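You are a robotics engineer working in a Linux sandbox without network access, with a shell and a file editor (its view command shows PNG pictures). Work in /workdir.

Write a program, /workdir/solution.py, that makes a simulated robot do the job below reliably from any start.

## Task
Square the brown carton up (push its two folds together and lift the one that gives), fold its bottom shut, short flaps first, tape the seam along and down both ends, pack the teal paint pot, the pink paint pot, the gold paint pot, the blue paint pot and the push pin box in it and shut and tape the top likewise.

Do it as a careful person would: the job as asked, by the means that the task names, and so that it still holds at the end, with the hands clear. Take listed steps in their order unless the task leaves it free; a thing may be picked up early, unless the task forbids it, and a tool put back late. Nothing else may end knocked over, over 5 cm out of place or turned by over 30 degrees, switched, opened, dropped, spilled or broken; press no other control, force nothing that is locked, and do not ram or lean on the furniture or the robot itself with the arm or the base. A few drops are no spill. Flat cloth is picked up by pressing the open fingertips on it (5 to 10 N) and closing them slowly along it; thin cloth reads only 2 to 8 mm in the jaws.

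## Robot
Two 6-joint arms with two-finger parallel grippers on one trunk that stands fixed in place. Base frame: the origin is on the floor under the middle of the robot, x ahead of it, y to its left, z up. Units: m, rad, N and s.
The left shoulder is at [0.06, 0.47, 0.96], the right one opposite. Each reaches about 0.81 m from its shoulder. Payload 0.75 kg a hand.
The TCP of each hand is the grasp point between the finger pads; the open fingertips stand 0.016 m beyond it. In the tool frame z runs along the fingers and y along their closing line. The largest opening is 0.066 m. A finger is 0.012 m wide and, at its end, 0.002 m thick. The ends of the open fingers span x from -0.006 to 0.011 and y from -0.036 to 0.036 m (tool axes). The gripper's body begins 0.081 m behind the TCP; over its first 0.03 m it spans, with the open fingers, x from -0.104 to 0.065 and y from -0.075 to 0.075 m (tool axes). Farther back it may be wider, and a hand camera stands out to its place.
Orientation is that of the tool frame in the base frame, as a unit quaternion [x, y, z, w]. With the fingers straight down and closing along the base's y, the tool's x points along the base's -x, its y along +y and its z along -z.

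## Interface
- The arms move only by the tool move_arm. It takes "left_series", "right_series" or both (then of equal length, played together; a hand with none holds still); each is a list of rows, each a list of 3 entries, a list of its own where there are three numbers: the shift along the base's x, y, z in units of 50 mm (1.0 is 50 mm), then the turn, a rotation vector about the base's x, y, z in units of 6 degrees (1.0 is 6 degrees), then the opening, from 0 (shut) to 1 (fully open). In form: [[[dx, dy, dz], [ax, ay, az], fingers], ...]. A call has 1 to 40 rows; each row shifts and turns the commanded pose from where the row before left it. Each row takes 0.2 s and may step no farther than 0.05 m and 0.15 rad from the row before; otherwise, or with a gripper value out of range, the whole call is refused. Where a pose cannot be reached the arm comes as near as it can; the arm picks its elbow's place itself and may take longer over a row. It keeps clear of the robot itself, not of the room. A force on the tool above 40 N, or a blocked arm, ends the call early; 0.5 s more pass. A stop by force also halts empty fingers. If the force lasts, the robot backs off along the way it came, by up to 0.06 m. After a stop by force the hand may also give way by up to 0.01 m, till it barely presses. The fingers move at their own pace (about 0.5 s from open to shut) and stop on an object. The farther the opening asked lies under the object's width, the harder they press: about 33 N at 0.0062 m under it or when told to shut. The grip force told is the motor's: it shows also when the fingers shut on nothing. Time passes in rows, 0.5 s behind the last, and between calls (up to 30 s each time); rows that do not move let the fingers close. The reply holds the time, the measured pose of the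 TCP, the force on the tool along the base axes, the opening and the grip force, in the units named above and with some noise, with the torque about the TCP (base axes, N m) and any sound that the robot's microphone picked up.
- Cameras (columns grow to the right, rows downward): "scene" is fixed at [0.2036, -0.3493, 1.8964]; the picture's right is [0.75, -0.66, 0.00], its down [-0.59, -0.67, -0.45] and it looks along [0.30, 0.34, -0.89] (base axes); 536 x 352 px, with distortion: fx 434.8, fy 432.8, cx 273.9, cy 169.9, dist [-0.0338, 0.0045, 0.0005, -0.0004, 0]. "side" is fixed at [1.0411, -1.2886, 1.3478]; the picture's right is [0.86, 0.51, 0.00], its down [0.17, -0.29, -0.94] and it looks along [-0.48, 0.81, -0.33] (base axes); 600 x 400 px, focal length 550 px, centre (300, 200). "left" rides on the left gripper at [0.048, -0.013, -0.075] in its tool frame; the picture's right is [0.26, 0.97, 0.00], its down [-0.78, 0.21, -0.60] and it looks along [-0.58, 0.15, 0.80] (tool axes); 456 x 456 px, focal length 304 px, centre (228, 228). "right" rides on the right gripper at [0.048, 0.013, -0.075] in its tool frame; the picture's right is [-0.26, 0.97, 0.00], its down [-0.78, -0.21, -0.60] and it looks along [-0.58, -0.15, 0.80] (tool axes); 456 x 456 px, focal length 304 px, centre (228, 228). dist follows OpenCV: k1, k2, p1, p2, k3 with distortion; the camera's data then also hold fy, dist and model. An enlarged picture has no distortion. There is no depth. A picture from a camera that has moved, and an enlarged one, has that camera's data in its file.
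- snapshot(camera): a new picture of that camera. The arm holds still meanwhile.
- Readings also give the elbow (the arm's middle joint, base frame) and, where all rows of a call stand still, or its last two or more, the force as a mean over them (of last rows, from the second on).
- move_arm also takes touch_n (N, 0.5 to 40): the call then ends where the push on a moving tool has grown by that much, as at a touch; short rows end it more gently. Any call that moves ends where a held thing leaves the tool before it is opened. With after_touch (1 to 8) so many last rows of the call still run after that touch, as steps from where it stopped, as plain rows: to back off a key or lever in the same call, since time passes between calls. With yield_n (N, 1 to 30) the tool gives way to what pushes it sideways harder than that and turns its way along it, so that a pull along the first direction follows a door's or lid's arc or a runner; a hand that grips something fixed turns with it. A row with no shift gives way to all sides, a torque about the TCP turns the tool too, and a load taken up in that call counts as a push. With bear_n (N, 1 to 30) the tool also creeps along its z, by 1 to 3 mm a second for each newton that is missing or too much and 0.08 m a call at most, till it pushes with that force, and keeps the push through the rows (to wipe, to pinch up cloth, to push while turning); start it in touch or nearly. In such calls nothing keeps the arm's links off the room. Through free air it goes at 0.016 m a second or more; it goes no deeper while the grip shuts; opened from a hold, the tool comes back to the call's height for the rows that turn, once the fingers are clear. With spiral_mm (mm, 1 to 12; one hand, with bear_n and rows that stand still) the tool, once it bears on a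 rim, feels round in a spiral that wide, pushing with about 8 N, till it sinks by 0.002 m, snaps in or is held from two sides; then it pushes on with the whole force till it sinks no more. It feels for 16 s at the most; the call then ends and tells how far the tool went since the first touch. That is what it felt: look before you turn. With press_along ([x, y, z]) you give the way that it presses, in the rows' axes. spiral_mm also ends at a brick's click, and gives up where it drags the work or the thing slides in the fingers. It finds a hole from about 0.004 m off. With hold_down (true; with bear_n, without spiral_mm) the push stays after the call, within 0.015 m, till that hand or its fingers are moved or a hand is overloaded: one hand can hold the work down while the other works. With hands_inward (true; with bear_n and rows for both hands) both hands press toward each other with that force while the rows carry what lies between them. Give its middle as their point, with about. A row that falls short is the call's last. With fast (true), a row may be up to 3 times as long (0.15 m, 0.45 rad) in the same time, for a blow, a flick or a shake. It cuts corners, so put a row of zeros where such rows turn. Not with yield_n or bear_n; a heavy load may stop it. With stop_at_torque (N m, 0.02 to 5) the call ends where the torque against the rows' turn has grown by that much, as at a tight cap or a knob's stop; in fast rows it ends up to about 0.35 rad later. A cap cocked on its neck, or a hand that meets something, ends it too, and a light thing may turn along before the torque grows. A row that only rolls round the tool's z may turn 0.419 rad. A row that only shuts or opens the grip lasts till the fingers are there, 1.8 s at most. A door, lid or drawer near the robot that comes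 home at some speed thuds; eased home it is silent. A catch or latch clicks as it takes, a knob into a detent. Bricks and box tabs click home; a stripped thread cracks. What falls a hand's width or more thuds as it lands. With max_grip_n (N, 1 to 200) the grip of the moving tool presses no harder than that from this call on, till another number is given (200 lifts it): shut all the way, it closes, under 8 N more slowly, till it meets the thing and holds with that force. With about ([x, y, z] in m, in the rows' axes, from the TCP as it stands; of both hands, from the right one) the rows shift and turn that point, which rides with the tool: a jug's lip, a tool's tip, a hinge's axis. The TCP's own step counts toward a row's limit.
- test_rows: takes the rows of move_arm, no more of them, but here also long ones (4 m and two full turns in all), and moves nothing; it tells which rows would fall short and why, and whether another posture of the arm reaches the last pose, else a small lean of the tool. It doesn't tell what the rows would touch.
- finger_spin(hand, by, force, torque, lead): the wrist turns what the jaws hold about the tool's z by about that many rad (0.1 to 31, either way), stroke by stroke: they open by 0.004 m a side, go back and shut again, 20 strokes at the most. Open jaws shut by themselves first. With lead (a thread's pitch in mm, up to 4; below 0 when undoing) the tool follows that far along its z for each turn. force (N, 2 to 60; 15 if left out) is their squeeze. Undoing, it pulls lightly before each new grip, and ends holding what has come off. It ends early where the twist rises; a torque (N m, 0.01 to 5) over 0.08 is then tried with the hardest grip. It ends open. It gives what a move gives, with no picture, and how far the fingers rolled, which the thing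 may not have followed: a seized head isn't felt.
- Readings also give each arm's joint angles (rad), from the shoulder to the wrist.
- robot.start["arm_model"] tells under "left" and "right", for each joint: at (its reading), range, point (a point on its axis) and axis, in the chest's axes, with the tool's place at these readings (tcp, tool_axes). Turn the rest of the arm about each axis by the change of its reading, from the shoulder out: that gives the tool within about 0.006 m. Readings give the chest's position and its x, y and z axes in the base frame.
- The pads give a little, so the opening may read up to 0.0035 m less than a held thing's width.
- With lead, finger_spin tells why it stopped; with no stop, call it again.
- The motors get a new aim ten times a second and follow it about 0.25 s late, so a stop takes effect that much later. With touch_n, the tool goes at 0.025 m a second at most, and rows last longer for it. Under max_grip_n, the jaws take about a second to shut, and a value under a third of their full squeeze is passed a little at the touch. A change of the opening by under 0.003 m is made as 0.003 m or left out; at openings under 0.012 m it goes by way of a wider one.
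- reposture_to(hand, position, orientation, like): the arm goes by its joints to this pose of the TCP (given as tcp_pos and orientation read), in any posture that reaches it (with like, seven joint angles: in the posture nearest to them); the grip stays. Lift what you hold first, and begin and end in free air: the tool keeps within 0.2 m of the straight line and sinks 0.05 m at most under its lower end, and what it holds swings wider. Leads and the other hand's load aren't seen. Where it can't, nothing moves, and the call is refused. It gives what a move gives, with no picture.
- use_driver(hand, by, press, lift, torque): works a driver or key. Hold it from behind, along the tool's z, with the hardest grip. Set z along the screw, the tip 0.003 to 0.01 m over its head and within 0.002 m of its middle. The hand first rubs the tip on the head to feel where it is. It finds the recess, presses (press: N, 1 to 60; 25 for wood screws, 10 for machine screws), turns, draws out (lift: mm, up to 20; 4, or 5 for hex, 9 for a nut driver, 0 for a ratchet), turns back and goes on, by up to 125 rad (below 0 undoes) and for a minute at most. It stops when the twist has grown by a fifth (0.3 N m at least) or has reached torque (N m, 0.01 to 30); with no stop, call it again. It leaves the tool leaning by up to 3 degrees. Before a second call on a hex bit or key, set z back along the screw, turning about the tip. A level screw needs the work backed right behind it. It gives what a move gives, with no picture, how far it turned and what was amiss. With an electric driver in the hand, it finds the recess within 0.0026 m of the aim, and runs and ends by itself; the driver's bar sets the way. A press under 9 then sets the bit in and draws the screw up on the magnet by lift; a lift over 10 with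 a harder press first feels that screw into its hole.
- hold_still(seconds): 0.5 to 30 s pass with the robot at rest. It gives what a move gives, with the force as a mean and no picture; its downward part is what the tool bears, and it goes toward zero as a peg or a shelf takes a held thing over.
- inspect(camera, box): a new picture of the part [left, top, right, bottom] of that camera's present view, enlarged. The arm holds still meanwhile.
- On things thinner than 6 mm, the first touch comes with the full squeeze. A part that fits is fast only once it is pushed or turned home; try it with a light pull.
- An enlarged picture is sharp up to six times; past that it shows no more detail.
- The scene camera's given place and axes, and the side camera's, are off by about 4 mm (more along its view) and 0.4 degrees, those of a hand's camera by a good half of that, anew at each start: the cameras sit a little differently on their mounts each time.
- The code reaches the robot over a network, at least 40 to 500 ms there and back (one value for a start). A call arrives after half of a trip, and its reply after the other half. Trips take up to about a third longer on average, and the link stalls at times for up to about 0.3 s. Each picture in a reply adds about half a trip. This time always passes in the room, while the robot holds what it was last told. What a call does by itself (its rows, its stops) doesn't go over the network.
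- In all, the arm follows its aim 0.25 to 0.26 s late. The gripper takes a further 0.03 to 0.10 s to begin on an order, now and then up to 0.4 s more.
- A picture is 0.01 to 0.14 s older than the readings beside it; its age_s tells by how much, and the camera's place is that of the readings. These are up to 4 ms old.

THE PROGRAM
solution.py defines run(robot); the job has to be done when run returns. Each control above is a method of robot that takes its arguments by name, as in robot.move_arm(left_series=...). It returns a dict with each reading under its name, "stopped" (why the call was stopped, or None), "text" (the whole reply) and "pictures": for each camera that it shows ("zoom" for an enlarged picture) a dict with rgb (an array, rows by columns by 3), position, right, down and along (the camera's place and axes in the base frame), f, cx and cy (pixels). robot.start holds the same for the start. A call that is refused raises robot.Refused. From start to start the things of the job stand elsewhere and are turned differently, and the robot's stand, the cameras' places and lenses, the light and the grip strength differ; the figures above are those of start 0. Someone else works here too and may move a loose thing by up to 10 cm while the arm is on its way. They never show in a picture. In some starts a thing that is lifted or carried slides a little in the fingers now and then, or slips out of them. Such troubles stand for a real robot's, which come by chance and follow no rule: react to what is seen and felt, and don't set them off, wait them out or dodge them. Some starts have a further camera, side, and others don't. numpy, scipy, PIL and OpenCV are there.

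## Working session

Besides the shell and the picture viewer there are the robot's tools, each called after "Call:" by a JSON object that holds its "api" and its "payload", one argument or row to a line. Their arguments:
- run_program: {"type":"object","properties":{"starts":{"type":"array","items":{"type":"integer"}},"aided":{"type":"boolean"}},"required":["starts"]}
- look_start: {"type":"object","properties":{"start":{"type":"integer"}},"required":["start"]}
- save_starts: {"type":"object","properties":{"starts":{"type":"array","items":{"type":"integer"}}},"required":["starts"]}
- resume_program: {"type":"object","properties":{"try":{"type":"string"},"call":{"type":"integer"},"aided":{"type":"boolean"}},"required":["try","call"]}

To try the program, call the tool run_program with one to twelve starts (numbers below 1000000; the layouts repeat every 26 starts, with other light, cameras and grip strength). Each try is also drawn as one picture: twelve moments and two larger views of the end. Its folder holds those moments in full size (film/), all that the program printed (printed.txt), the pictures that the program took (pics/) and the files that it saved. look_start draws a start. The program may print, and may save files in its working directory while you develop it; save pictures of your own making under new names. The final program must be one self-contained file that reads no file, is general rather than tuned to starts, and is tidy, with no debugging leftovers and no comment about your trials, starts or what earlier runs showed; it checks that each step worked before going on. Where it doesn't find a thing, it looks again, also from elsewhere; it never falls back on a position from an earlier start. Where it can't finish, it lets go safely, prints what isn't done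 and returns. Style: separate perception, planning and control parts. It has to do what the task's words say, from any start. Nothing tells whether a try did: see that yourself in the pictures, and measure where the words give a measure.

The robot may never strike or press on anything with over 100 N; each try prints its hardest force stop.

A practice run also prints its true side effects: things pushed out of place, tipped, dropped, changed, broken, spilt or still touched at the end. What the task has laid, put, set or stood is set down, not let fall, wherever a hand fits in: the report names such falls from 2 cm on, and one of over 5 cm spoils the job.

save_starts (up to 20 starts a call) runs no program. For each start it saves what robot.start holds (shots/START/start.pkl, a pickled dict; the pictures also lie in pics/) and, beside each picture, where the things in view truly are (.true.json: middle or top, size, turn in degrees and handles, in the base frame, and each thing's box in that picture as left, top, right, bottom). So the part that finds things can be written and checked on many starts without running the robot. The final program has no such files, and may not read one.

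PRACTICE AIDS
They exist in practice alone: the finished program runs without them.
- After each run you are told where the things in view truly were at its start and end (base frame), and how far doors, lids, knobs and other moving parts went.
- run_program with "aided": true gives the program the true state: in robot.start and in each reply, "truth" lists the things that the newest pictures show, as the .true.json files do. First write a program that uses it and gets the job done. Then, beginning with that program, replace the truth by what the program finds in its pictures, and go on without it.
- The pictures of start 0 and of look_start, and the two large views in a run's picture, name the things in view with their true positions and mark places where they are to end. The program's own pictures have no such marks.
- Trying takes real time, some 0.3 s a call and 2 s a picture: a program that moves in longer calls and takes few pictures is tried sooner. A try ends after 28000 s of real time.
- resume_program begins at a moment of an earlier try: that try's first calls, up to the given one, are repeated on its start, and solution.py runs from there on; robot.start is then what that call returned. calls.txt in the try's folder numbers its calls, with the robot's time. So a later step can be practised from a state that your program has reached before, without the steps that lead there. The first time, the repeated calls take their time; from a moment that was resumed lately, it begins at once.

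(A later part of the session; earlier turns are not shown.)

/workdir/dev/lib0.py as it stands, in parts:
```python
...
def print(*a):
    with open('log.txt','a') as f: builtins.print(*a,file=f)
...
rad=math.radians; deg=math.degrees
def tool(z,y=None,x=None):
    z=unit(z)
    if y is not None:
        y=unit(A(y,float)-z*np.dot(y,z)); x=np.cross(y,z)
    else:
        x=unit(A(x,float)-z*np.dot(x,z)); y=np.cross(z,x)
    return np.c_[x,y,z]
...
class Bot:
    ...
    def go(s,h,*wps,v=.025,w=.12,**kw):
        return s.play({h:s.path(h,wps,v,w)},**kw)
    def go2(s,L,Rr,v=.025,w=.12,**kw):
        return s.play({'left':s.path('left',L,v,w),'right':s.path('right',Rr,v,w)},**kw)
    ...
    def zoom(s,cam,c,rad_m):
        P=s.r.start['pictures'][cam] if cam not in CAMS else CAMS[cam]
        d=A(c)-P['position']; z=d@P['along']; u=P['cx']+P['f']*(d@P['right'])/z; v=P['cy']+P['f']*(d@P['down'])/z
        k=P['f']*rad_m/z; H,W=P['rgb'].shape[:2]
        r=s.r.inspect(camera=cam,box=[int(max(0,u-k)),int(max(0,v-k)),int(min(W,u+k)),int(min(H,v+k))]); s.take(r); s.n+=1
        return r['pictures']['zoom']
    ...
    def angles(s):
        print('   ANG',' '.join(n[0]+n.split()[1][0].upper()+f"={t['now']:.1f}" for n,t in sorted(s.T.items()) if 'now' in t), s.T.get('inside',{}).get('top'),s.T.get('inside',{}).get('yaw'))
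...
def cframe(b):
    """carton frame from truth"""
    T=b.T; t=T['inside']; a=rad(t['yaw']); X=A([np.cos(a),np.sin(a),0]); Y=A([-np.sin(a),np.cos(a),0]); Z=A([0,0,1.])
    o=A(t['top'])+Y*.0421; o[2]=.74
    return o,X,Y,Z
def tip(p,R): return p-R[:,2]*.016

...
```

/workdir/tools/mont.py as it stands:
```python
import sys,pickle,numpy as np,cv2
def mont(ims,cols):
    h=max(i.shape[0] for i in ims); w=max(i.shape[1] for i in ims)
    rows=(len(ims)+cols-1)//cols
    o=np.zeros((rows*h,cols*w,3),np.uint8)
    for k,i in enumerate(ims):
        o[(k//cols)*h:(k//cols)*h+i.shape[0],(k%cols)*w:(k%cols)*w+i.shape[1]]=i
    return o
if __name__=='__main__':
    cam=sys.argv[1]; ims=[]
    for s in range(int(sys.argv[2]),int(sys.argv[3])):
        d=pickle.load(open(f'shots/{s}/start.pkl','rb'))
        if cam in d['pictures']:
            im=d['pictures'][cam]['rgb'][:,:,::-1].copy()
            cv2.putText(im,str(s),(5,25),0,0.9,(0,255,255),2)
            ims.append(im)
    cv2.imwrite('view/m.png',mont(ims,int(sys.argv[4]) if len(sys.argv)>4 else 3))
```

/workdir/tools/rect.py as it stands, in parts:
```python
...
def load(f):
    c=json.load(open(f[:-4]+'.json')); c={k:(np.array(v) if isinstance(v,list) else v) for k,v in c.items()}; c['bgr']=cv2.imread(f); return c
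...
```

View /workdir/view/m.png

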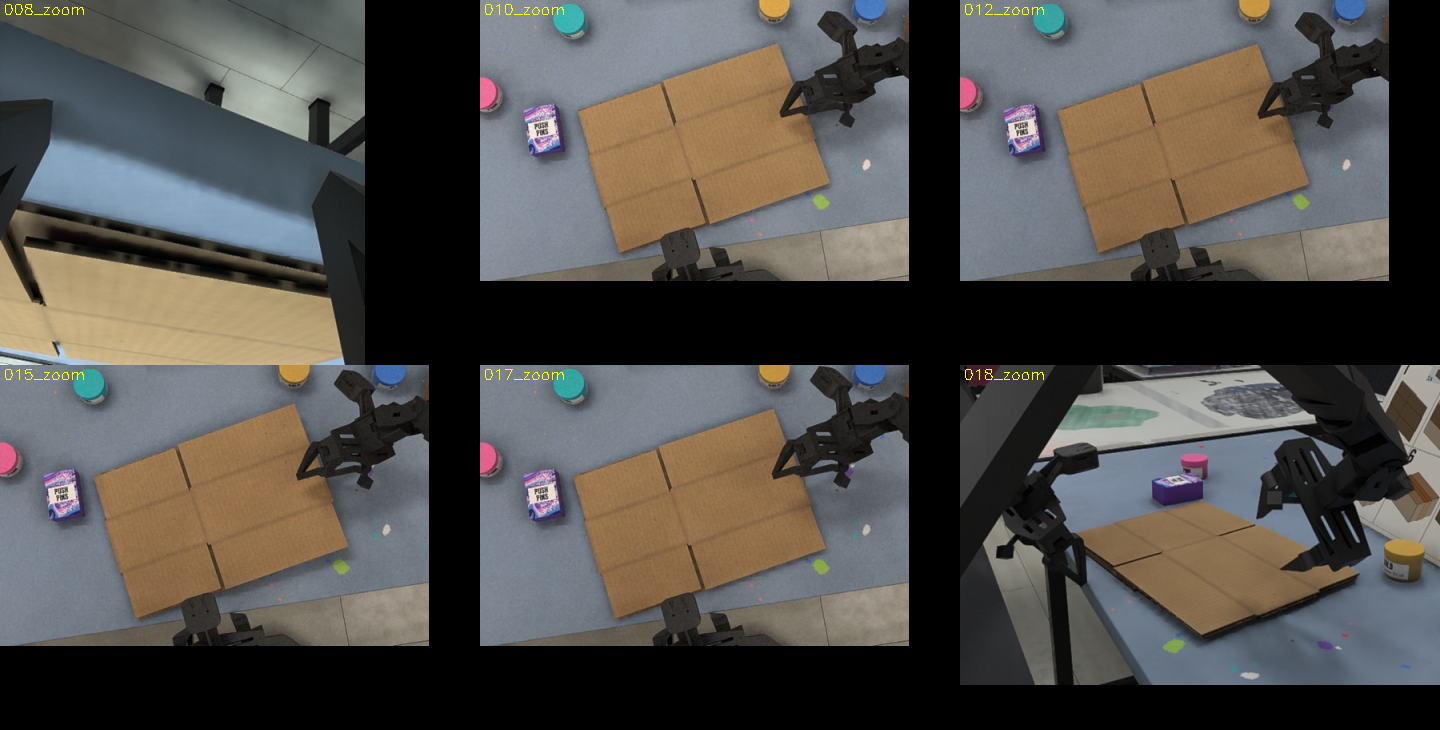

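```bash
cd /workdir && ls && cat dev/lib0.py && cat dev/e5.py && cat tools/b.sh tools/z.py
```

```text
__pycache__
dev
pics
runs
shots
solution.py
start0
tools
view
import math, pickle
import numpy as np, cv2
from scipy.spatial.transform import Rotation as Rot
np.set_printoptions(precision=4,suppress=True,linewidth=200)
A=np.array
import builtins
def print(*a):
    with open('log.txt','a') as f: builtins.print(*a,file=f)
def unit(v): v=A(v,float); return v/np.linalg.norm(v)
def rv(v): return Rot.from_rotvec(v).as_matrix()
def logR(R): return Rot.from_matrix(R).as_rotvec()
def Rx(a): return rv([a,0,0])
def Ry(a): return rv([0,a,0])
def Rz(a): return rv([0,0,a])
rad=math.radians; deg=math.degrees
def tool(z,y=None,x=None):
    z=unit(z)
    if y is not None:
        y=unit(A(y,float)-z*np.dot(y,z)); x=np.cross(y,z)
    else:
        x=unit(A(x,float)-z*np.dot(x,z)); y=np.cross(z,x)
    return np.c_[x,y,z]
SH={'left':A([.06,.47,.96]),'right':A([.06,-.47,.96])}
LO=A([-3.054,-1.815,0.035,-3.054,-1.832,-3.054]); HI=A([3.054,1.221,3.106,3.054,2.199,3.054])
def canon(h,q7):
    s=-1 if h=='left' else 1
    return A([s*q7[0],q7[1],q7[3],s*q7[4],q7[5],s*q7[6]])
def uncanon(h,q):
    s=-1 if h=='left' else 1
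    return [float(v) for v in (s*q[0],q[1],0,q[2],s*q[3],q[4],s*q[5])]
def fk(h,q,full=False):
    R=Rz(q[0])@Ry(q[1]); e=SH[h]+R@[.06,0,.3]
    R=R@Ry(q[2]); w=e+R@[0,0,.3]
    R=R@Rz(q[3])@Ry(q[4])@Rz(q[5])
    p=w+R@[0,0,.2]
    return (p,R,e,w) if full else (p,R)
def wrap(a): return (a+np.pi)%(2*np.pi)-np.pi
def ik(h,p,R):
    w=A(p)-R[:,2]*.2-SH[h]
    q0=math.atan2(w[1],w[0]); r=math.hypot(w[0],w[1]); d=np.linalg.norm(w)
    l1=math.hypot(.06,.3); o=math.atan2(.06,.3)
    c=(d*d-l1*l1-.09)/(2*l1*.3)
    if abs(c)>1: return []
    b=math.acos(c)
    a=math.atan2(r,w[2])-math.atan2(.3*math.sin(b),l1+.3*math.cos(b))
    q1=a-o; q2=b+o
    M=(Rz(q0)@Ry(q1+q2)).T@R
    out=[]
    for s in (1,-1):
        q4=s*math.acos(np.clip(M[2,2],-1,1))
        q3=math.atan2(s*M[1,2],s*M[0,2]); q5=math.atan2(s*M[2,1],-s*M[2,0])
        q=A([q0,q1,q2,q3,q4,q5])
        if np.all(q>=LO) and np.all(q<=HI): out.append(q)
    return out
class Bot:
    def __init__(s,robot):
        s.r=robot; s.log=[]; s.cmd={}; s.g={}; s.n=0
        s.take(robot.start)
        for h in SH:
            s.cmd[h]=(s.p[h].copy(),s.R[h].copy()); s.g[h]=1.0 if s.w[h]>0.06 else 0.0
    def take(s,r):
        s.last=r
        if 'left_tcp_pos' in r:
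            s.p={h:A(r[h+'_tcp_pos']) for h in SH}
            s.q={h:canon(h,r[h+'_joint angles']) for h in SH}
            s.R={h:Rot.from_quat(r[h+'_orientation']).as_matrix() for h in SH}
            s.F={h:A(r[h+'_wrist_force']) for h in SH}
            s.w={h:r[h+'_width'] for h in SH}
        if 'truth' in r: s.T={t['name'].replace('brown carton ','').replace('brown ',''):t for t in r['truth']}
    def path(s,h,wps,v=.025,w=.12):
        """wps: list of (p,R,g)"""
        p,R=s.cmd[h]; g=s.g[h]; out=[]
        for wp in wps:
            P,Q,G=(list(wp)+[None,None])[:3]
            P=p if P is None else A(P,float); Q=R if Q is None else Q; G=g if G is None else G
            d=logR(Q@R.T); n=max(1,int(np.ceil(max(np.linalg.norm(P-p)/v,np.linalg.norm(d)/w))))
            for i in range(1,n+1): out.append((p+(P-p)*i/n,rv(d*i/n)@R,G))
            p,R,g=P,Q,G
        return out
    def play(s,paths,quiet=False,**kw):
        n=max(len(x) for x in paths.values())
        paths={h:x+[x[-1]]*(n-len(x)) for h,x in paths.items()}
        for a in range(0,n,40):
            args={}
            for h,x in paths.items():
                p,R=s.cmd[h]; rows=[]
                for P,Q,G in x[a:a+40]:
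                    rows.append([((P-p)/.05).tolist(),(logR(Q@R.T)/rad(6)).tolist(),float(G)]); p,R=P,Q
                args[h+'_series']=rows; s.cmd[h]=(p,R); s.g[h]=G
            r=s.r.move_arm(**args,**kw); s.take(r); s.n+=1
            s.log.append((dict(s.cmd),{k:v for k,v in r.items() if k not in('pictures','text')},kw)); pickle.dump(s.log,open('calls.pkl','wb'))
            if not quiet:
                for h in paths: s.show(h)
            if r['stopped']:
                print('   STOPPED',r['stopped'][:110])
                for h in paths: s.cmd[h]=(s.p[h].copy(),s.R[h].copy())
                return r
            ex=[l for l in r['text'].split('\n') if not l.startswith(('left','right','clock','chest','stops so'))]
            if ex: print('   TXT',ex)
        return r
    def qpath(s,h,p,R,g=None,dq=.1,branch=None):
        q0=min(ik(h,*s.cmd[h]) or [s.q[h]],key=lambda q:np.abs(q-s.q[h]).sum())
        sol=ik(h,p,R)
        if branch: sol=[q for q in sol if q[4]*branch>0]
        q1=min(sol,key=lambda q:np.abs(q-q0).sum())
        print('   q',q0.round(2),'->',q1.round(2))
        g=s.g[h] if g is None else g
        n=int(np.ceil(max(np.abs(q1-q0).max()/dq,1)))
        while True:
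            ps=[fk(h,q0+(q1-q0)*i/n) for i in range(n+1)]
            if all(np.linalg.norm(a[0]-c[0])<.03 and np.linalg.norm(logR(a[1]@c[1].T))<.13 for a,c in zip(ps,ps[1:])): break
            n+=1
        return [(a[0],a[1],g) for a in ps[1:]]
    def goq(s,h,p,R,g=None,dq=.1,branch=None,**kw): return s.play({h:s.qpath(h,p,R,g,dq,branch)},**kw)
    def show(s,h):
        f=lambda v:' '.join(f'{x:.0f}' for x in v)
        print(f'#{s.n} {h[0]} p',f(s.p[h]*1e3),'e',f((s.p[h]-s.cmd[h][0])*1e3),'|',f(np.degrees(logR(s.R[h]@s.cmd[h][1].T))),'F',f(s.F[h]),'w',round(s.w[h]*1e3,1))
    def go(s,h,*wps,v=.025,w=.12,**kw):
        return s.play({h:s.path(h,wps,v,w)},**kw)
    def go2(s,L,Rr,v=.025,w=.12,**kw):
        return s.play({'left':s.path('left',L,v,w),'right':s.path('right',Rr,v,w)},**kw)
    def snap(s,cam):
        r=s.r.snapshot(camera=cam); s.take(r); s.n+=1; return r['pictures'][cam]
    def zoom(s,cam,c,rad_m):
        P=s.r.start['pictures'][cam] if cam not in CAMS else CAMS[cam]
        d=A(c)-P['position']; z=d@P['along']; u=P['cx']+P['f']*(d@P['right'])/z; v=P['cy']+P['f']*(d@P['down'])/z
        k=P['f']*rad_m/z; H,W=P['rgb'].shape[:2]
        r=s.r.inspect(camera=cam,box=[int(max(0,u-k)),int(max(0,v-k)),int(min(W,u+k)),int(min(H,v+k))]); s.take(r); s.n+=1
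        return r['pictures']['zoom']
    def truth(s,*names):
        for n,t in s.T.items():
            if not names or any(k in n for k in names): print('     ',n,{k:v for k,v in t.items() if k in('centre','top','yaw','tilt','now','axis','pivot','handles','size') or k not in ('name','moves','shut_open','foot_top_z')})
    def angles(s):
        print('   ANG',' '.join(n[0]+n.split()[1][0].upper()+f"={t['now']:.1f}" for n,t in sorted(s.T.items()) if 'now' in t), s.T.get('inside',{}).get('top'),s.T.get('inside',{}).get('yaw'))
CAMS={}

def cframe(b):
    """carton frame from truth"""
    T=b.T; t=T['inside']; a=rad(t['yaw']); X=A([np.cos(a),np.sin(a),0]); Y=A([-np.sin(a),np.cos(a),0]); Z=A([0,0,1.])
    o=A(t['top'])+Y*.0421; o[2]=.74
    return o,X,Y,Z
def tip(p,R): return p-R[:,2]*.016

def gunframe(t):
    a=rad(t['yaw']); return A(t['centre']),Rz(a)
GRIP=A([-.042,-.0176,-.014]); ROLLER=A([.1415,-.0505,0])
G2T=np.diag([-1.,1,-1])   # tool axes in the gun frame
def gunpose(roller,m,phi):
    """TCP pose for the roller's middle at roller, moving along m, tilt phi (negative: handle leads)"""
    m=unit(m); dn=A([0,0,-1.]); gx=dn*np.cos(rad(phi))+m*np.sin(rad(phi)); gy=-m*np.cos(rad(phi))+dn*np.sin(rad(phi))
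    G=np.c_[gx,gy,np.cross(gx,gy)]
    return A(roller)+G@(GRIP-ROLLER),G@G2T
def pickgun(b):
    c,G=gunframe(b.T['red tape gun']); p=c+G@GRIP; R=G@G2T
    b.go('right',(p+[0,0,.12],R,1))
    b.go('right',(p+[0,0,.04],R,1))
    e=b.p['right']-b.cmd['right'][0]; e[2]=0
    b.go('right',(p-e-[0,0,.004],R,1),v=.012)
    b.go('right',(None,None,0))
    b.go('right',(p+[0,0,.2],R,0),v=.02)
    return p,R
from scipy.optimize import least_squares
def guntrue(b,G0=None):
    t=b.T['red tape gun']; c=A(t['centre']); hd=A(t['handles'][0])-c
    if G0 is None: G0=b.R['right']@G2T
    def res(v):
        G=rv(v)@G0
        return np.r_[(G@[-.0931,-.0176,0]-hd)/.0006,(deg(math.acos(np.clip(G[2,2],-1,1)))-t['tilt'])/.4,wrap(math.atan2(G[1,0],G[0,0])-rad(t['yaw']))*math.hypot(G[0,0],G[1,0])/.006,v*.5]
    G=rv(least_squares(res,np.zeros(3)).x)@G0
    return c,G
def inhand(b,say=True):
    c,G=guntrue(b); p,R=b.p['right'],b.R['right']
    b.hold=(G.T@(p-c),G.T@R)
    if say: print('   inhand',(b.hold[0]*1e3).round(1),np.degrees(logR(b.hold[1]@G2T)).round(1),'roller',((c+G@ROLLER)*1e3).round(1),'axis',G[:,2].round(3),'gx',G[:,0].round(2))
    return c+G@ROLLER,G
def gunG(m,phi):
    m=unit(m); dn=A([0,0,-1.]); gx=dn*np.cos(rad(phi))+m*np.sin(rad(phi)); gy=-m*np.cos(rad(phi))+dn*np.sin(rad(phi))
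    return np.c_[gx,gy,np.cross(gx,gy)]
def gp(b,roller,m,phi):
    G=gunG(m,phi)
    return A(roller)+G@(b.hold[0]-ROLLER),G@b.hold[1]
def run(robot):
    b=Bot(robot)
    o,X,Y,Z=cframe(b)
    def C(x,y,z): return o+x*X+y*Y+z*Z
    def tl(a,D): return -Z*np.cos(rad(a))+D*np.sin(rad(a))
    RL=tool(tl(30,Y),y=-X); RR=tool(tl(-42,X),x=-Y)
    up=RR[:,1]*np.sign(RR[2,1])
    def tr(p): return tip(p,RR)+up*.034
    def look(): b.zoom('scene',C(.07,0,.05),.22); b.angles()
    b.go2([(tip(C(0,-.15,.08),RL),RL,1)],[(tr(C(.275,0,.08)),RR,1)],quiet=True)
    b.go2([(tip(C(0,-.15,.015),RL),RL,1)],[(tr(C(.275,0,.015)),RR,1)],quiet=True)
    b.go('left',(tip(C(0,-.15,-.01),RL),),v=.004,touch_n=6)
    b.go('right',(tr(C(.275,0,-.015)),),v=.004,touch_n=6)
    pl=b.p['left']-Z*.005; pr=b.p['right']-Z*.004
    b.go('left',(pl+Y*.033,),v=.005); b.angles()
    b.r.inspect(camera='left',box=[100,80,356,300])
    o,X,Y,Z=cframe(b)
    b.go('right',(pr-X*.028,),v=.005); look()
    for a in (8,16,25):
        r=.145
        b.go('right',(tr(C(.1+r*np.cos(rad(a)),0,r*np.sin(rad(a)))),),v=.005)
        look()
    b.zoom('side',C(.07,0,.05),.22)
#!/bin/bash
cd /workdir; cat dev/lib0.py "$@" > solution.py; python3 -m py_compile solution.py
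import sys; sys.path.insert(0,'tools')
from mont import mont
import cv2,glob
# usage: z.py run pattern cols [scale] [from] [to]
run=sorted(glob.glob(f'runs/{sys.argv[1]}*'))[-1]
f=sorted(glob.glob(run+'/'+sys.argv[2]))
sc=float(sys.argv[4]) if len(sys.argv)>4 else 1
if len(sys.argv)>6: f=f[int(sys.argv[5]):int(sys.argv[6])]
elif len(sys.argv)>5: f=f[int(sys.argv[5]):]
print([x.split('/')[-1] for x in f])
ims=[]
for x in f:
    im=cv2.resize(cv2.imread(x),None,fx=sc,fy=sc,interpolation=cv2.INTER_AREA)
    cv2.putText(im,x.split('/')[-1][:-4],(3,14),0,0.5,(0,255,255),1)
    ims.append(im)
cv2.imwrite('view/m.png',mont(ims,int(sys.argv[3])))
```

View /workdir/start0/pics/000_scene.png

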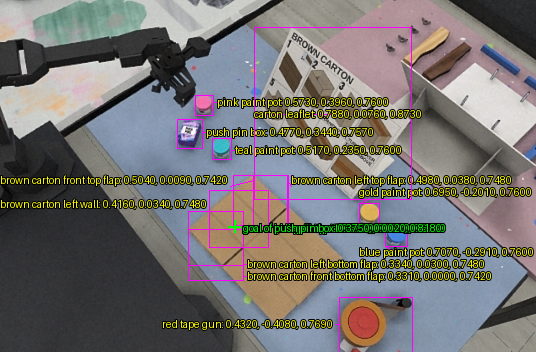

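```bash
cd /workdir && ls runs && python3 - <<'E'
import pickle,glob
for r in sorted(glob.glob('runs/*'))[-4:]:
    try: L=pickle.load(open(r+'/calls.pkl','rb'))
    except Exception as e: print(r,e); continue
    print(r,[ [t['now'] for t in x[1]['truth'] if 'wall' in t['name']] for x in L if 'truth' in x[1]])
s=pickle.load(open('shots/4/start.pkl','rb')); print(s.keys())
import json
for t in json.load(open(glob.glob('shots/4/pics/*scene.true.json')[0])): print(t)
E
```

```text
003_start0
004_start4
005_start0
006_start16
007_start17
008_start17
009_start1
010_start20
011_start20
012_start2
runs/009_start1 [[2.0, 2.0, 178.0], [2.0, 2.0, 178.0], [2.0, 2.0, 178.0], [2.0, 2.0, 178.0], [2.0, 2.0, 178.0], [2.0, 2.0, 178.0], [2.0, 2.0, 178.0], [2.0, 2.0, 178.0], [2.0, 2.0, 178.0], [2.0, 2.0, 178.0], [2.0, 2.0, 178.0], [2.0, 2.0, 178.0], [2.0, 2.0, 178.0], [2.0, 2.0, 178.0], [2.0, 2.0, 178.0], [2.0, 2.0, 178.0], [2.0, 2.0, 178.0], [2.0, 2.0, 178.0]]
runs/010_start20 [[178.0, 2.0], [178.0, 2.0], [178.0, 2.0], [178.0, 2.0], [178.0, 2.0], [178.0, 2.0], [178.0, 2.0], [178.0, 2.0], [178.0, 2.0], [178.0, 2.0], [178.0, 2.0], [178.0, 2.0], [178.0, 2.0], [178.0, 2.0]]
runs/011_start20 [[178.0, 2.0], [178.0, 2.0], [178.0, 2.0], [178.0, 2.0], [178.0, 2.0], [178.0, 2.0], [178.0, 2.0], [178.0, 2.0], [178.0, 2.0], [178.0, 2.0], [178.0, 2.0], [178.0, 2.0], [178.0, 2.0], [178.0, 2.0], [178.0, 2.0]]
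runs/012_start2 [[2.0, 178.0, 2.0], [2.0, 178.0, 2.0], [2.0, 178.0, 2.0], [2.0, 178.0, 2.0], [2.0, 178.0, 2.0], [2.0, 178.0, 2.0], [2.0, 178.0, 2.0], [2.0, 178.0, 2.0], [2.0, 178.0, 2.0]]
dict_keys(['stopped', 'text', 'clock', 'left_tcp_pos', 'left_orientation', 'left_wrist_force', 'left_wrist_torque', 'left_width', 'left_grip_force', 'left_joint angles', 'left_elbow', 'right_tcp_pos', 'right_orientation', 'right_wrist_force', 'right_wrist_torque', 'right_width', 'right_grip_force', 'right_joint angles', 'right_elbow', 'chest position', 'chest axes', 'pictures', 'arm_model'])
time_s
things
```

```bash
cd /workdir && ls view pics; cat tools/rect.py; ls runs/012*; cat runs/012*/printed.txt | head -30; cat dev/e2.py
```

```text
pics:

view:
m.png
m1.png
import json,cv2,numpy as np
def load(f):
    c=json.load(open(f[:-4]+'.json')); c={k:(np.array(v) if isinstance(v,list) else v) for k,v in c.items()}; c['bgr']=cv2.imread(f); return c
def proj(c,P):
    d=P-c['position']; z=d@c['along']; x=d@c['right']/z; y=d@c['down']/z
    if 'dist' in c:
        k1,k2,p1,p2,k3=c['dist']; r=x*x+y*y; s=1+k1*r+k2*r*r+k3*r**3
        x,y=x*s+2*p1*x*y+p2*(r+2*x*x),y*s+p1*(r+2*y*y)+2*p2*x*y
    return np.stack([c['cx']+c['f']*x,c['cy']+c.get('fy',c['f'])*y],-1)
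def rect(c,o,ex,ey,xr,yr,ppm,grid=0.01):
    X,Y=np.meshgrid(np.arange(xr[0],xr[1],1/ppm),np.arange(yr[1],yr[0],-1/ppm))
    uv=proj(c,np.array(o)+X[...,None]*ex+Y[...,None]*ey).astype(np.float32)-.5
    im=cv2.remap(c['bgr'],uv[...,0],uv[...,1],cv2.INTER_CUBIC)
    if grid:
        for x in np.arange(np.ceil(xr[0]/grid)*grid,xr[1],grid):
            for y in np.arange(np.ceil(yr[0]/grid)*grid,yr[1],grid):
                u,v=int(round((x-xr[0])*ppm)),int(round((yr[1]-y)*ppm))
                cv2.circle(im,(u,v),1,(0,255,255),-1)
                if round(x/grid)%2==0 and y<yr[0]+grid*.99: cv2.putText(im,f'{x*1e3:.0f}',(u-10,im.shape[0]-3),0,.35,(255,255,255))
                if round(y/grid)%2==0 and x<xr[0]+grid*.99: cv2.putText(im,f'{y*1e3:.0f}',(2,v+3),0,.35,(255,255,255))
    return im
calls.pkl
calls.txt
film
film.png
log.txt
pics
printed.txt
solution.py
def run(robot):
    b=Bot(robot)
    o=A([.43,.025,.74]); X=A([0,-1,0.]); Y=A([1,0,0.]); Z=A([0,0,1.])
    def C(x,y,z): return o+x*X+y*Y+z*Z
    def tl(a): return -Z*np.cos(rad(a))+X*np.sin(rad(a))
    RL=tool(tl(25),y=Y); RR=tool(tl(-20),y=-Y)
    def tip(p,R): return p-R[:,2]*.016
    def look(): b.zoom('scene',C(.07,0,.05),.22); b.angles()
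    b.go2([(tip(C(-.125,0,.10),RL),RL,1)],[(tip(C(.28,0,.10),RR),RR,1)])
    b.go2([(tip(C(-.125,0,.02),RL),RL,1)],[(tip(C(.28,0,.02),RR),RR,1)])
    b.go('left',(tip(C(-.125,0,-.01),RL),),v=.004,touch_n=6)
    b.go('right',(tip(C(.28,0,-.01),RR),),v=.004,touch_n=6)
    zl=b.p['left'][2]-.002; zr=b.p['right'][2]-.002
    p=tip(C(-.104,0,0),RL); p[2]=zl; b.go('left',(p,),v=.005)
    p=tip(C(.238,0,0),RR); p[2]=zr; b.go('right',(p,),v=.005)
    look()
    for a in (10,20,40,65,90):
        r=.14
        b.go('right',(tip(C(.098+r*np.cos(rad(a)),0,r*np.sin(rad(a))*(1 if a<50 else .9)),RR),),v=.008)
        look()
    b.go('right',(tip(C(.2,0,.15),RR),),v=.008)
    look()
```

```bash
cd /workdir && python3 - <<'E'
import json,glob
for t in json.load(open(glob.glob('shots/4/pics/*scene.true.json')[0]))['things']: print({k:v for k,v in t.items() if k!='box'})
E
cat > dev/e6.py <<'E'
def run(robot):
    b=Bot(robot)
    o,X,Y,Z=cframe(b); print(o,X)
    def C(x,y,z): return o+x*X+y*Y+z*Z
    def tl(a,D): return -Z*np.cos(rad(a))+D*np.sin(rad(a))
    RL=tool(tl(30,Y),y=-X); RR=tool(tl(-42,X),x=-Y)
    up=RR[:,1]*np.sign(RR[2,1])
    def tr(p): return tip(p,RR)+up*.034
    def look(): b.zoom('scene',C(.07,0,.05),.22); b.angles()
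    b.go2([(tip(C(-0.01,-.142,.08),RL),RL,1)],[(tr(C(.275,0,.08)),RR,1)],quiet=True)
    b.go2([(tip(C(-0.01,-.142,.015),RL),RL,1)],[(tr(C(.275,0,.015)),RR,1)],quiet=True)
    b.go('left',(tip(C(-0.01,-.142,-.01),RL),),v=.004,touch_n=6)
    b.go('right',(tr(C(.275,0,-.015)),),v=.004,touch_n=6)
    pl=b.p['left']+Z*.002; pr=b.p['right']-Z*.004
    b.go('left',(pl+Z*.005,),v=.005)
    b.go('left',(pl+Y*.026,),v=.005); b.angles()
    b.go('left',(pl+Y*.026-Z*.012,),v=.005); b.angles()
    b.r.inspect(camera='left',box=[100,80,356,300])
    o,X,Y,Z=cframe(b)
    b.go('right',(pr-X*.028,),v=.005); look()
    for a in (8,16,25):
        r=.145
        b.go('right',(tr(C(.1+r*np.cos(rad(a)),0,r*np.sin(rad(a)))),),v=.005)
        look()
    b.zoom('side',C(.07,0,.05),.22)
E
tools/b.sh dev/e6.py
```

```text
{'name': 'brown carton', 'centre': [0.463, 0.092, 0.742], 'size': [0.21, 0.096, 0.004], 'yaw': -93.0, 'tilt': 0, 'foot_top_z': [0.74, 0.743]}
{'name': 'teal paint pot', 'centre': [0.59, 0.215, 0.76], 'size': [0.051, 0.051, 0.04], 'yaw': -79.0, 'tilt': 0, 'foot_top_z': [0.74, 0.78]}
{'name': 'brown carton inside', 'top': [0.421, 0.095, 0.818], 'size': [0.198, 0.138], 'yaw': -93.0}
{'name': 'pink paint pot', 'centre': [0.61, 0.322, 0.76], 'size': [0.051, 0.051, 0.04], 'yaw': -102.0, 'tilt': 0, 'foot_top_z': [0.74, 0.78]}
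{'name': 'gold paint pot', 'centre': [0.499, -0.312, 0.76], 'size': [0.051, 0.051, 0.04], 'yaw': -84.0, 'tilt': 0, 'foot_top_z': [0.74, 0.78]}
{'name': 'blue paint pot', 'centre': [0.743, -0.344, 0.76], 'size': [0.051, 0.051, 0.04], 'yaw': -105.0, 'tilt': 0, 'foot_top_z': [0.74, 0.78]}
{'name': 'push pin box', 'centre': [0.463, 0.29, 0.757], 'size': [0.05, 0.075, 0.034], 'yaw': -90.0, 'tilt': 0, 'foot_top_z': [0.74, 0.774]}
{'name': 'brown carton left bottom flap', 'centre': [0.382, 0.127, 0.748], 'handles': [[0.351, 0.104, 0.749]], 'moves': 'turns', 'axis': [-0.05, -1.0, 0.03], 'pivot': [0.42, 0.125, 0.748], 'now': 0.0, 'shut_open': [90.0, 0.0]}
{'name': 'brown carton back bottom flap', 'centre': [0.369, -0.053, 0.751], 'handles': [[0.338, -0.085, 0.751]], 'moves': 'turns', 'axis': [-0.05, -1.0, 0.0], 'pivot': [0.407, -0.055, 0.751], 'now': 0.0, 'shut_open': [90.0, 0.0]}
{'name': 'brown carton front bottom flap', 'centre': [0.377, 0.097, 0.742], 'handles': [[0.349, 0.132, 0.742]], 'moves': 'turns', 'axis': [0.05, 1.0, 0.0], 'pivot': [0.415, 0.095, 0.742], 'now': 0.0, 'shut_open': [90.0, 0.0]}
{'name': 'brown carton left wall', 'centre': [0.464, 0.123, 0.748], 'moves': 'turns', 'axis': [-1.0, 0.05, 0.0], 'pivot': [0.461, 0.048, 0.749], 'now': 2.0, 'shut_open': [90.0, 0.0]}
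{'name': 'brown carton back wall', 'centre': [0.455, -0.057, 0.751], 'moves': 'turns', 'axis': [-1.0, 0.05, 0.0], 'pivot': [0.45, -0.162, 0.749], 'now': 178.0, 'shut_open': [90.0, 0.0]}
{'name': 'brown carton left top flap', 'centre': [0.547, 0.118, 0.748], 'handles': [[0.577, 0.117, 0.748]], 'moves': 'turns', 'axis': [0.05, 1.0, -0.03], 'pivot': [0.509, 0.12, 0.748], 'now': 0.0, 'shut_open': [90.0, 0.0]}
{'name': 'brown carton front top flap', 'centre': [0.549, 0.088, 0.742], 'handles': [[0.579, 0.087, 0.742]], 'moves': 'turns', 'axis': [-0.05, -1.0, 0.0], 'pivot': [0.511, 0.09, 0.742], 'now': 0.0, 'shut_open': [90.0, 0.0]}
{'name': 'brown carton back top flap', 'centre': [0.542, -0.062, 0.751], 'handles': [[0.571, -0.063, 0.751]], 'moves': 'turns', 'axis': [0.05, 1.0, 0.0], 'pivot': [0.504, -0.06, 0.751], 'now': 0.0, 'shut_open': [90.0, 0.0]}
```

Call:
{"api": "run_program", "payload": {
  "starts": [4],
  "aided": true
}}

```text
start 4: the program ran to its end; ended at 28 s after 17 calls; force stops 0; side effects: kit carton right is still touched; kit carton left bottom is still touched; picture: runs/013_start4/film.png
truly, at the start (base frame, m): brown carton middle [0.463, 0.092, 0.742], turned -93.0 degrees; teal paint pot middle [0.59, 0.215, 0.76], turned -79.0 degrees; brown carton inside top [0.421, 0.095, 0.818], turned -93.0 degrees; pink paint pot middle [0.61, 0.322, 0.76], turned -102.0 degrees; gold paint pot middle [0.499, -0.312, 0.76], turned -84.0 degrees; blue paint pot middle [0.743, -0.344, 0.76], turned -105.0 degrees; push pin box middle [0.463, 0.29, 0.757], turned -90.0 degrees; brown carton left bottom flap middle [0.382, 0.127, 0.748], turned to 0.0 degrees (shut 90.0, open 0.0); brown carton back bottom flap middle [0.369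, -0.053, 0.751], turned to 0.0 degrees (shut 90.0, open 0.0); brown carton front bottom flap middle [0.377, 0.097, 0.742], turned to 0.0 degrees (shut 90.0, open 0.0); brown carton left wall middle [0.464, 0.123, 0.748], turned to 2.0 degrees (shut 90.0, open 0.0); brown carton back wall middle [0.455, -0.057, 0.751], turned to 178.0 degrees (shut 90.0, open 0.0); brown carton left top flap middle [0.547, 0.118, 0.748], turned to 0.0 degrees (shut 90.0, open 0.0); brown carton front top flap middle [0.549, 0.088, 0.742], turned to 0.0 degrees (shut 90.0, open 0.0); brown carton back top flap middle [0.542, -0.062, 0.751], turned to 0.0 degrees (shut 90.0, open 0.0)
truly, at the end (base frame, m): brown carton middle [0.467, 0.093, 0.797], turned -89.0 degrees; teal paint pot middle [0.59, 0.215, 0.76], turned -79.0 degrees; brown carton inside top [0.395, 0.092, 0.847], turned -89.0 degrees; pink paint pot middle [0.61, 0.322, 0.76], turned -102.0 degrees; gold paint pot middle [0.499, -0.312, 0.76], turned -84.0 degrees; blue paint pot middle [0.743, -0.344, 0.76], turned -105.0 degrees; push pin box middle [0.463, 0.29, 0.757], turned -90.0 degrees; brown carton left bottom flap middle [0.39, 0.122, 0.766], turned to 0.6 degrees (shut 90.0, open 0.0); brown carton front bottom flap middle [0.39, 0.092, 0.758], turned to -0.1 degrees (shut 90.0, open 0.0); brown carton right wall middle [0.469, -0.087, 0.8], turned to 2.0 degrees (shut 90.0, open 0.0); brown carton right top flap middle [0.542, -0.086, 0.837], turned to -0.0 degrees (shut 90.0, open 0.0); brown carton back wall middle [0.465, -0.057, 0.806], turned to 178.0 degrees (shut 90.0, open 0.0); brown carton back top flap middle [0.542, -0.055, 0.844], turned to 0.0 degrees (shut 90.0, open 0.0); brown carton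 right bottom flap middle [0.395, -0.088, 0.763], turned to -0.0 degrees (shut 90.0, open 0.0); brown carton left wall middle [0.463, 0.123, 0.803], turned to 2.0 degrees (shut 90.0, open 0.0); brown carton back bottom flap middle [0.388, -0.058, 0.767], turned to 0.0 degrees (shut 90.0, open 0.0)
truly, parts that move: brown carton left bottom flap turns from 90 (shut) to 0 (open) degrees: 0 at the start, 0 to 0.7 on the way, 0.6 at the end; brown carton back bottom flap turns from 90 (shut) to 0 (open) degrees: 0 at the start, 0 to 0 on the way, 0 at the end; brown carton front bottom flap turns from 90 (shut) to 0 (open) degrees: 0 at the start, -0.1 to 0 on the way, -0.1 at the end; brown carton left wall turns from 90 (shut) to 0 (open) degrees: 2 at the start, 2 to 2 on the way, 2 at the end; brown carton back wall turns from 90 (shut) to 0 (open) degrees: 178 at the start, 178 to 178 on the way, 178 at the end; brown carton left top flap turns from 90 (shut) to 0 (open) degrees: 0 at the start, 0 to 0 on the way, 0 at the end; brown carton front top flap turns from 90 (shut) to 0 (open) degrees: 0 at the start, 0 to 0 on the way, 0 at the end; brown carton back top flap turns from 90 (shut) to 0 (open) degrees: 0 at the start, 0 to 0 on the way, 0 at the end
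```

```bash
cd /workdir && cat runs/013*/log.txt; python3 tools/z.py 013 'pics/*zoom.png' 3 0.8
```

```text
[0.463  0.0928 0.74  ] [-0.0523 -0.9986  0.    ]
#3 l p 313 115 759 e -1 5 15 | 0 -1 -0 F -0 2 0 w 66.0
   STOPPED stopped in row 6 (left hand): the force on the tool changed by as much as was asked; the commanded pose now li
#4 r p 446 -169 770 e -4 -2 10 | 0 0 -0 F -3 -2 2 w 65.5
   STOPPED stopped in row 8 (right hand): the force on the tool changed by as much as was asked; the commanded pose now l
#5 l p 312 117 761 e -1 2 -6 | 0 0 0 F 2 -4 -5 w 66.0
#6 l p 334 112 765 e -5 -2 4 | -0 0 -0 F -5 6 5 w 66.0
   ANG bB=0.0 bT=0.0 bW=178.0 fB=-0.0 fT=0.0 lB=0.4 lT=0.0 lW=2.0 [0.427, 0.092, 0.819] -93.0
#7 l p 338 108 763 e -1 -7 14 | -1 -1 -0 F -7 7 19 w 65.0
   ANG bB=0.0 bT=0.0 bW=178.0 fB=-0.1 fT=0.0 lB=0.7 lT=0.0 lW=2.0 [0.431, 0.088, 0.819] -93.0
#8 r p 454 -152 770 e 7 -11 4 | -0 -0 -1 F -10 -11 11 w 66.0
   ANG bB=0.0 bT=0.0 bW=178.0 fB=-0.1 fT=0.0 lB=0.7 lT=0.0 lW=2.0 [0.432, 0.088, 0.819] -93.0
#10 r p 457 -151 777 e -4 -8 -18 | -1 1 -0 F -0 -3 -8 w 66.0
   ANG bB=0.0 bT=0.0 bW=178.0 fB=-0.1 fT=0.0 lB=0.7 lT=0.0 lW=2.0 [0.427, 0.088, 0.824] -92.0
#12 r p 461 -149 797 e -0 -10 -18 | -1 1 -1 F -1 -3 -7 w 66.0
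   ANG bB=0.0 bT=0.0 bW=178.0 fB=-0.1 fT=0.0 lB=0.7 lT=0.0 lW=2.0 [0.412, 0.09, 0.837] -91.0
#14 r p 465 -145 818 e 4 -14 -18 | -1 1 -1 F -1 -4 -7 w 66.0
   ANG bB=0.0 bT=0.0 bW=178.0 fB=-0.1 fT=0.0 lB=0.6 lT=0.0 lW=2.0 [0.395, 0.092, 0.847] -89.0
['010_zoom.png', '012_zoom.png', '015_zoom.png', '017_zoom.png', '020_zoom.png', '021_zoom.png']
```

View /workdir/view/m.png

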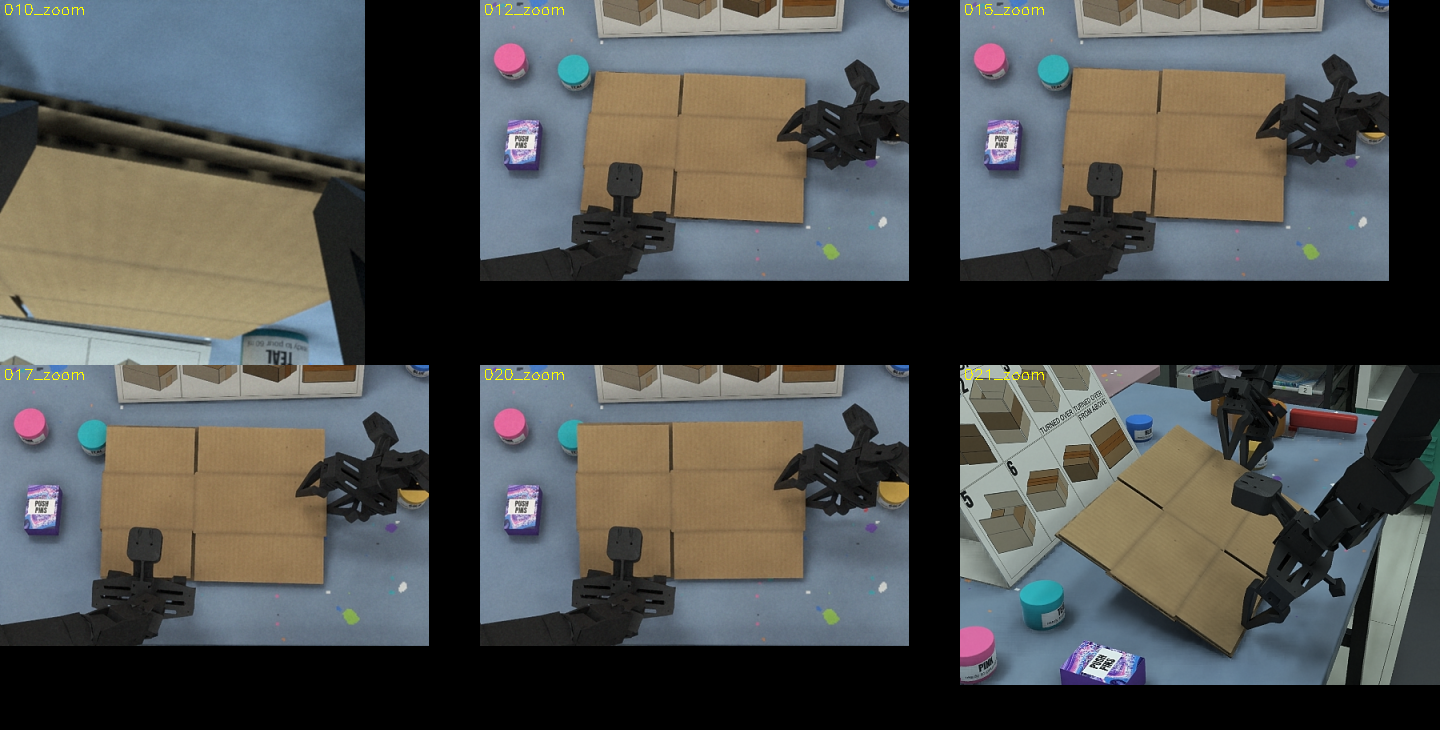

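```bash
cd /workdir && sed -i 's/C(.275,0,/C(.275,-.108,/g; s/np.cos(rad(a)),0,r/np.cos(rad(a)),-.108,r/' dev/e6.py && sed -i 's/for a in (8,16,25)/for a in (8,14,20,28)/' dev/e6.py && cat >> dev/e6.py <<'E'
    b.go('right',(b.p['right']+X*.05,),v=.005); look()
    b.r.hold_still(seconds=5); look()
E
tools/b.sh dev/e6.py
```

```text
(no output)
```

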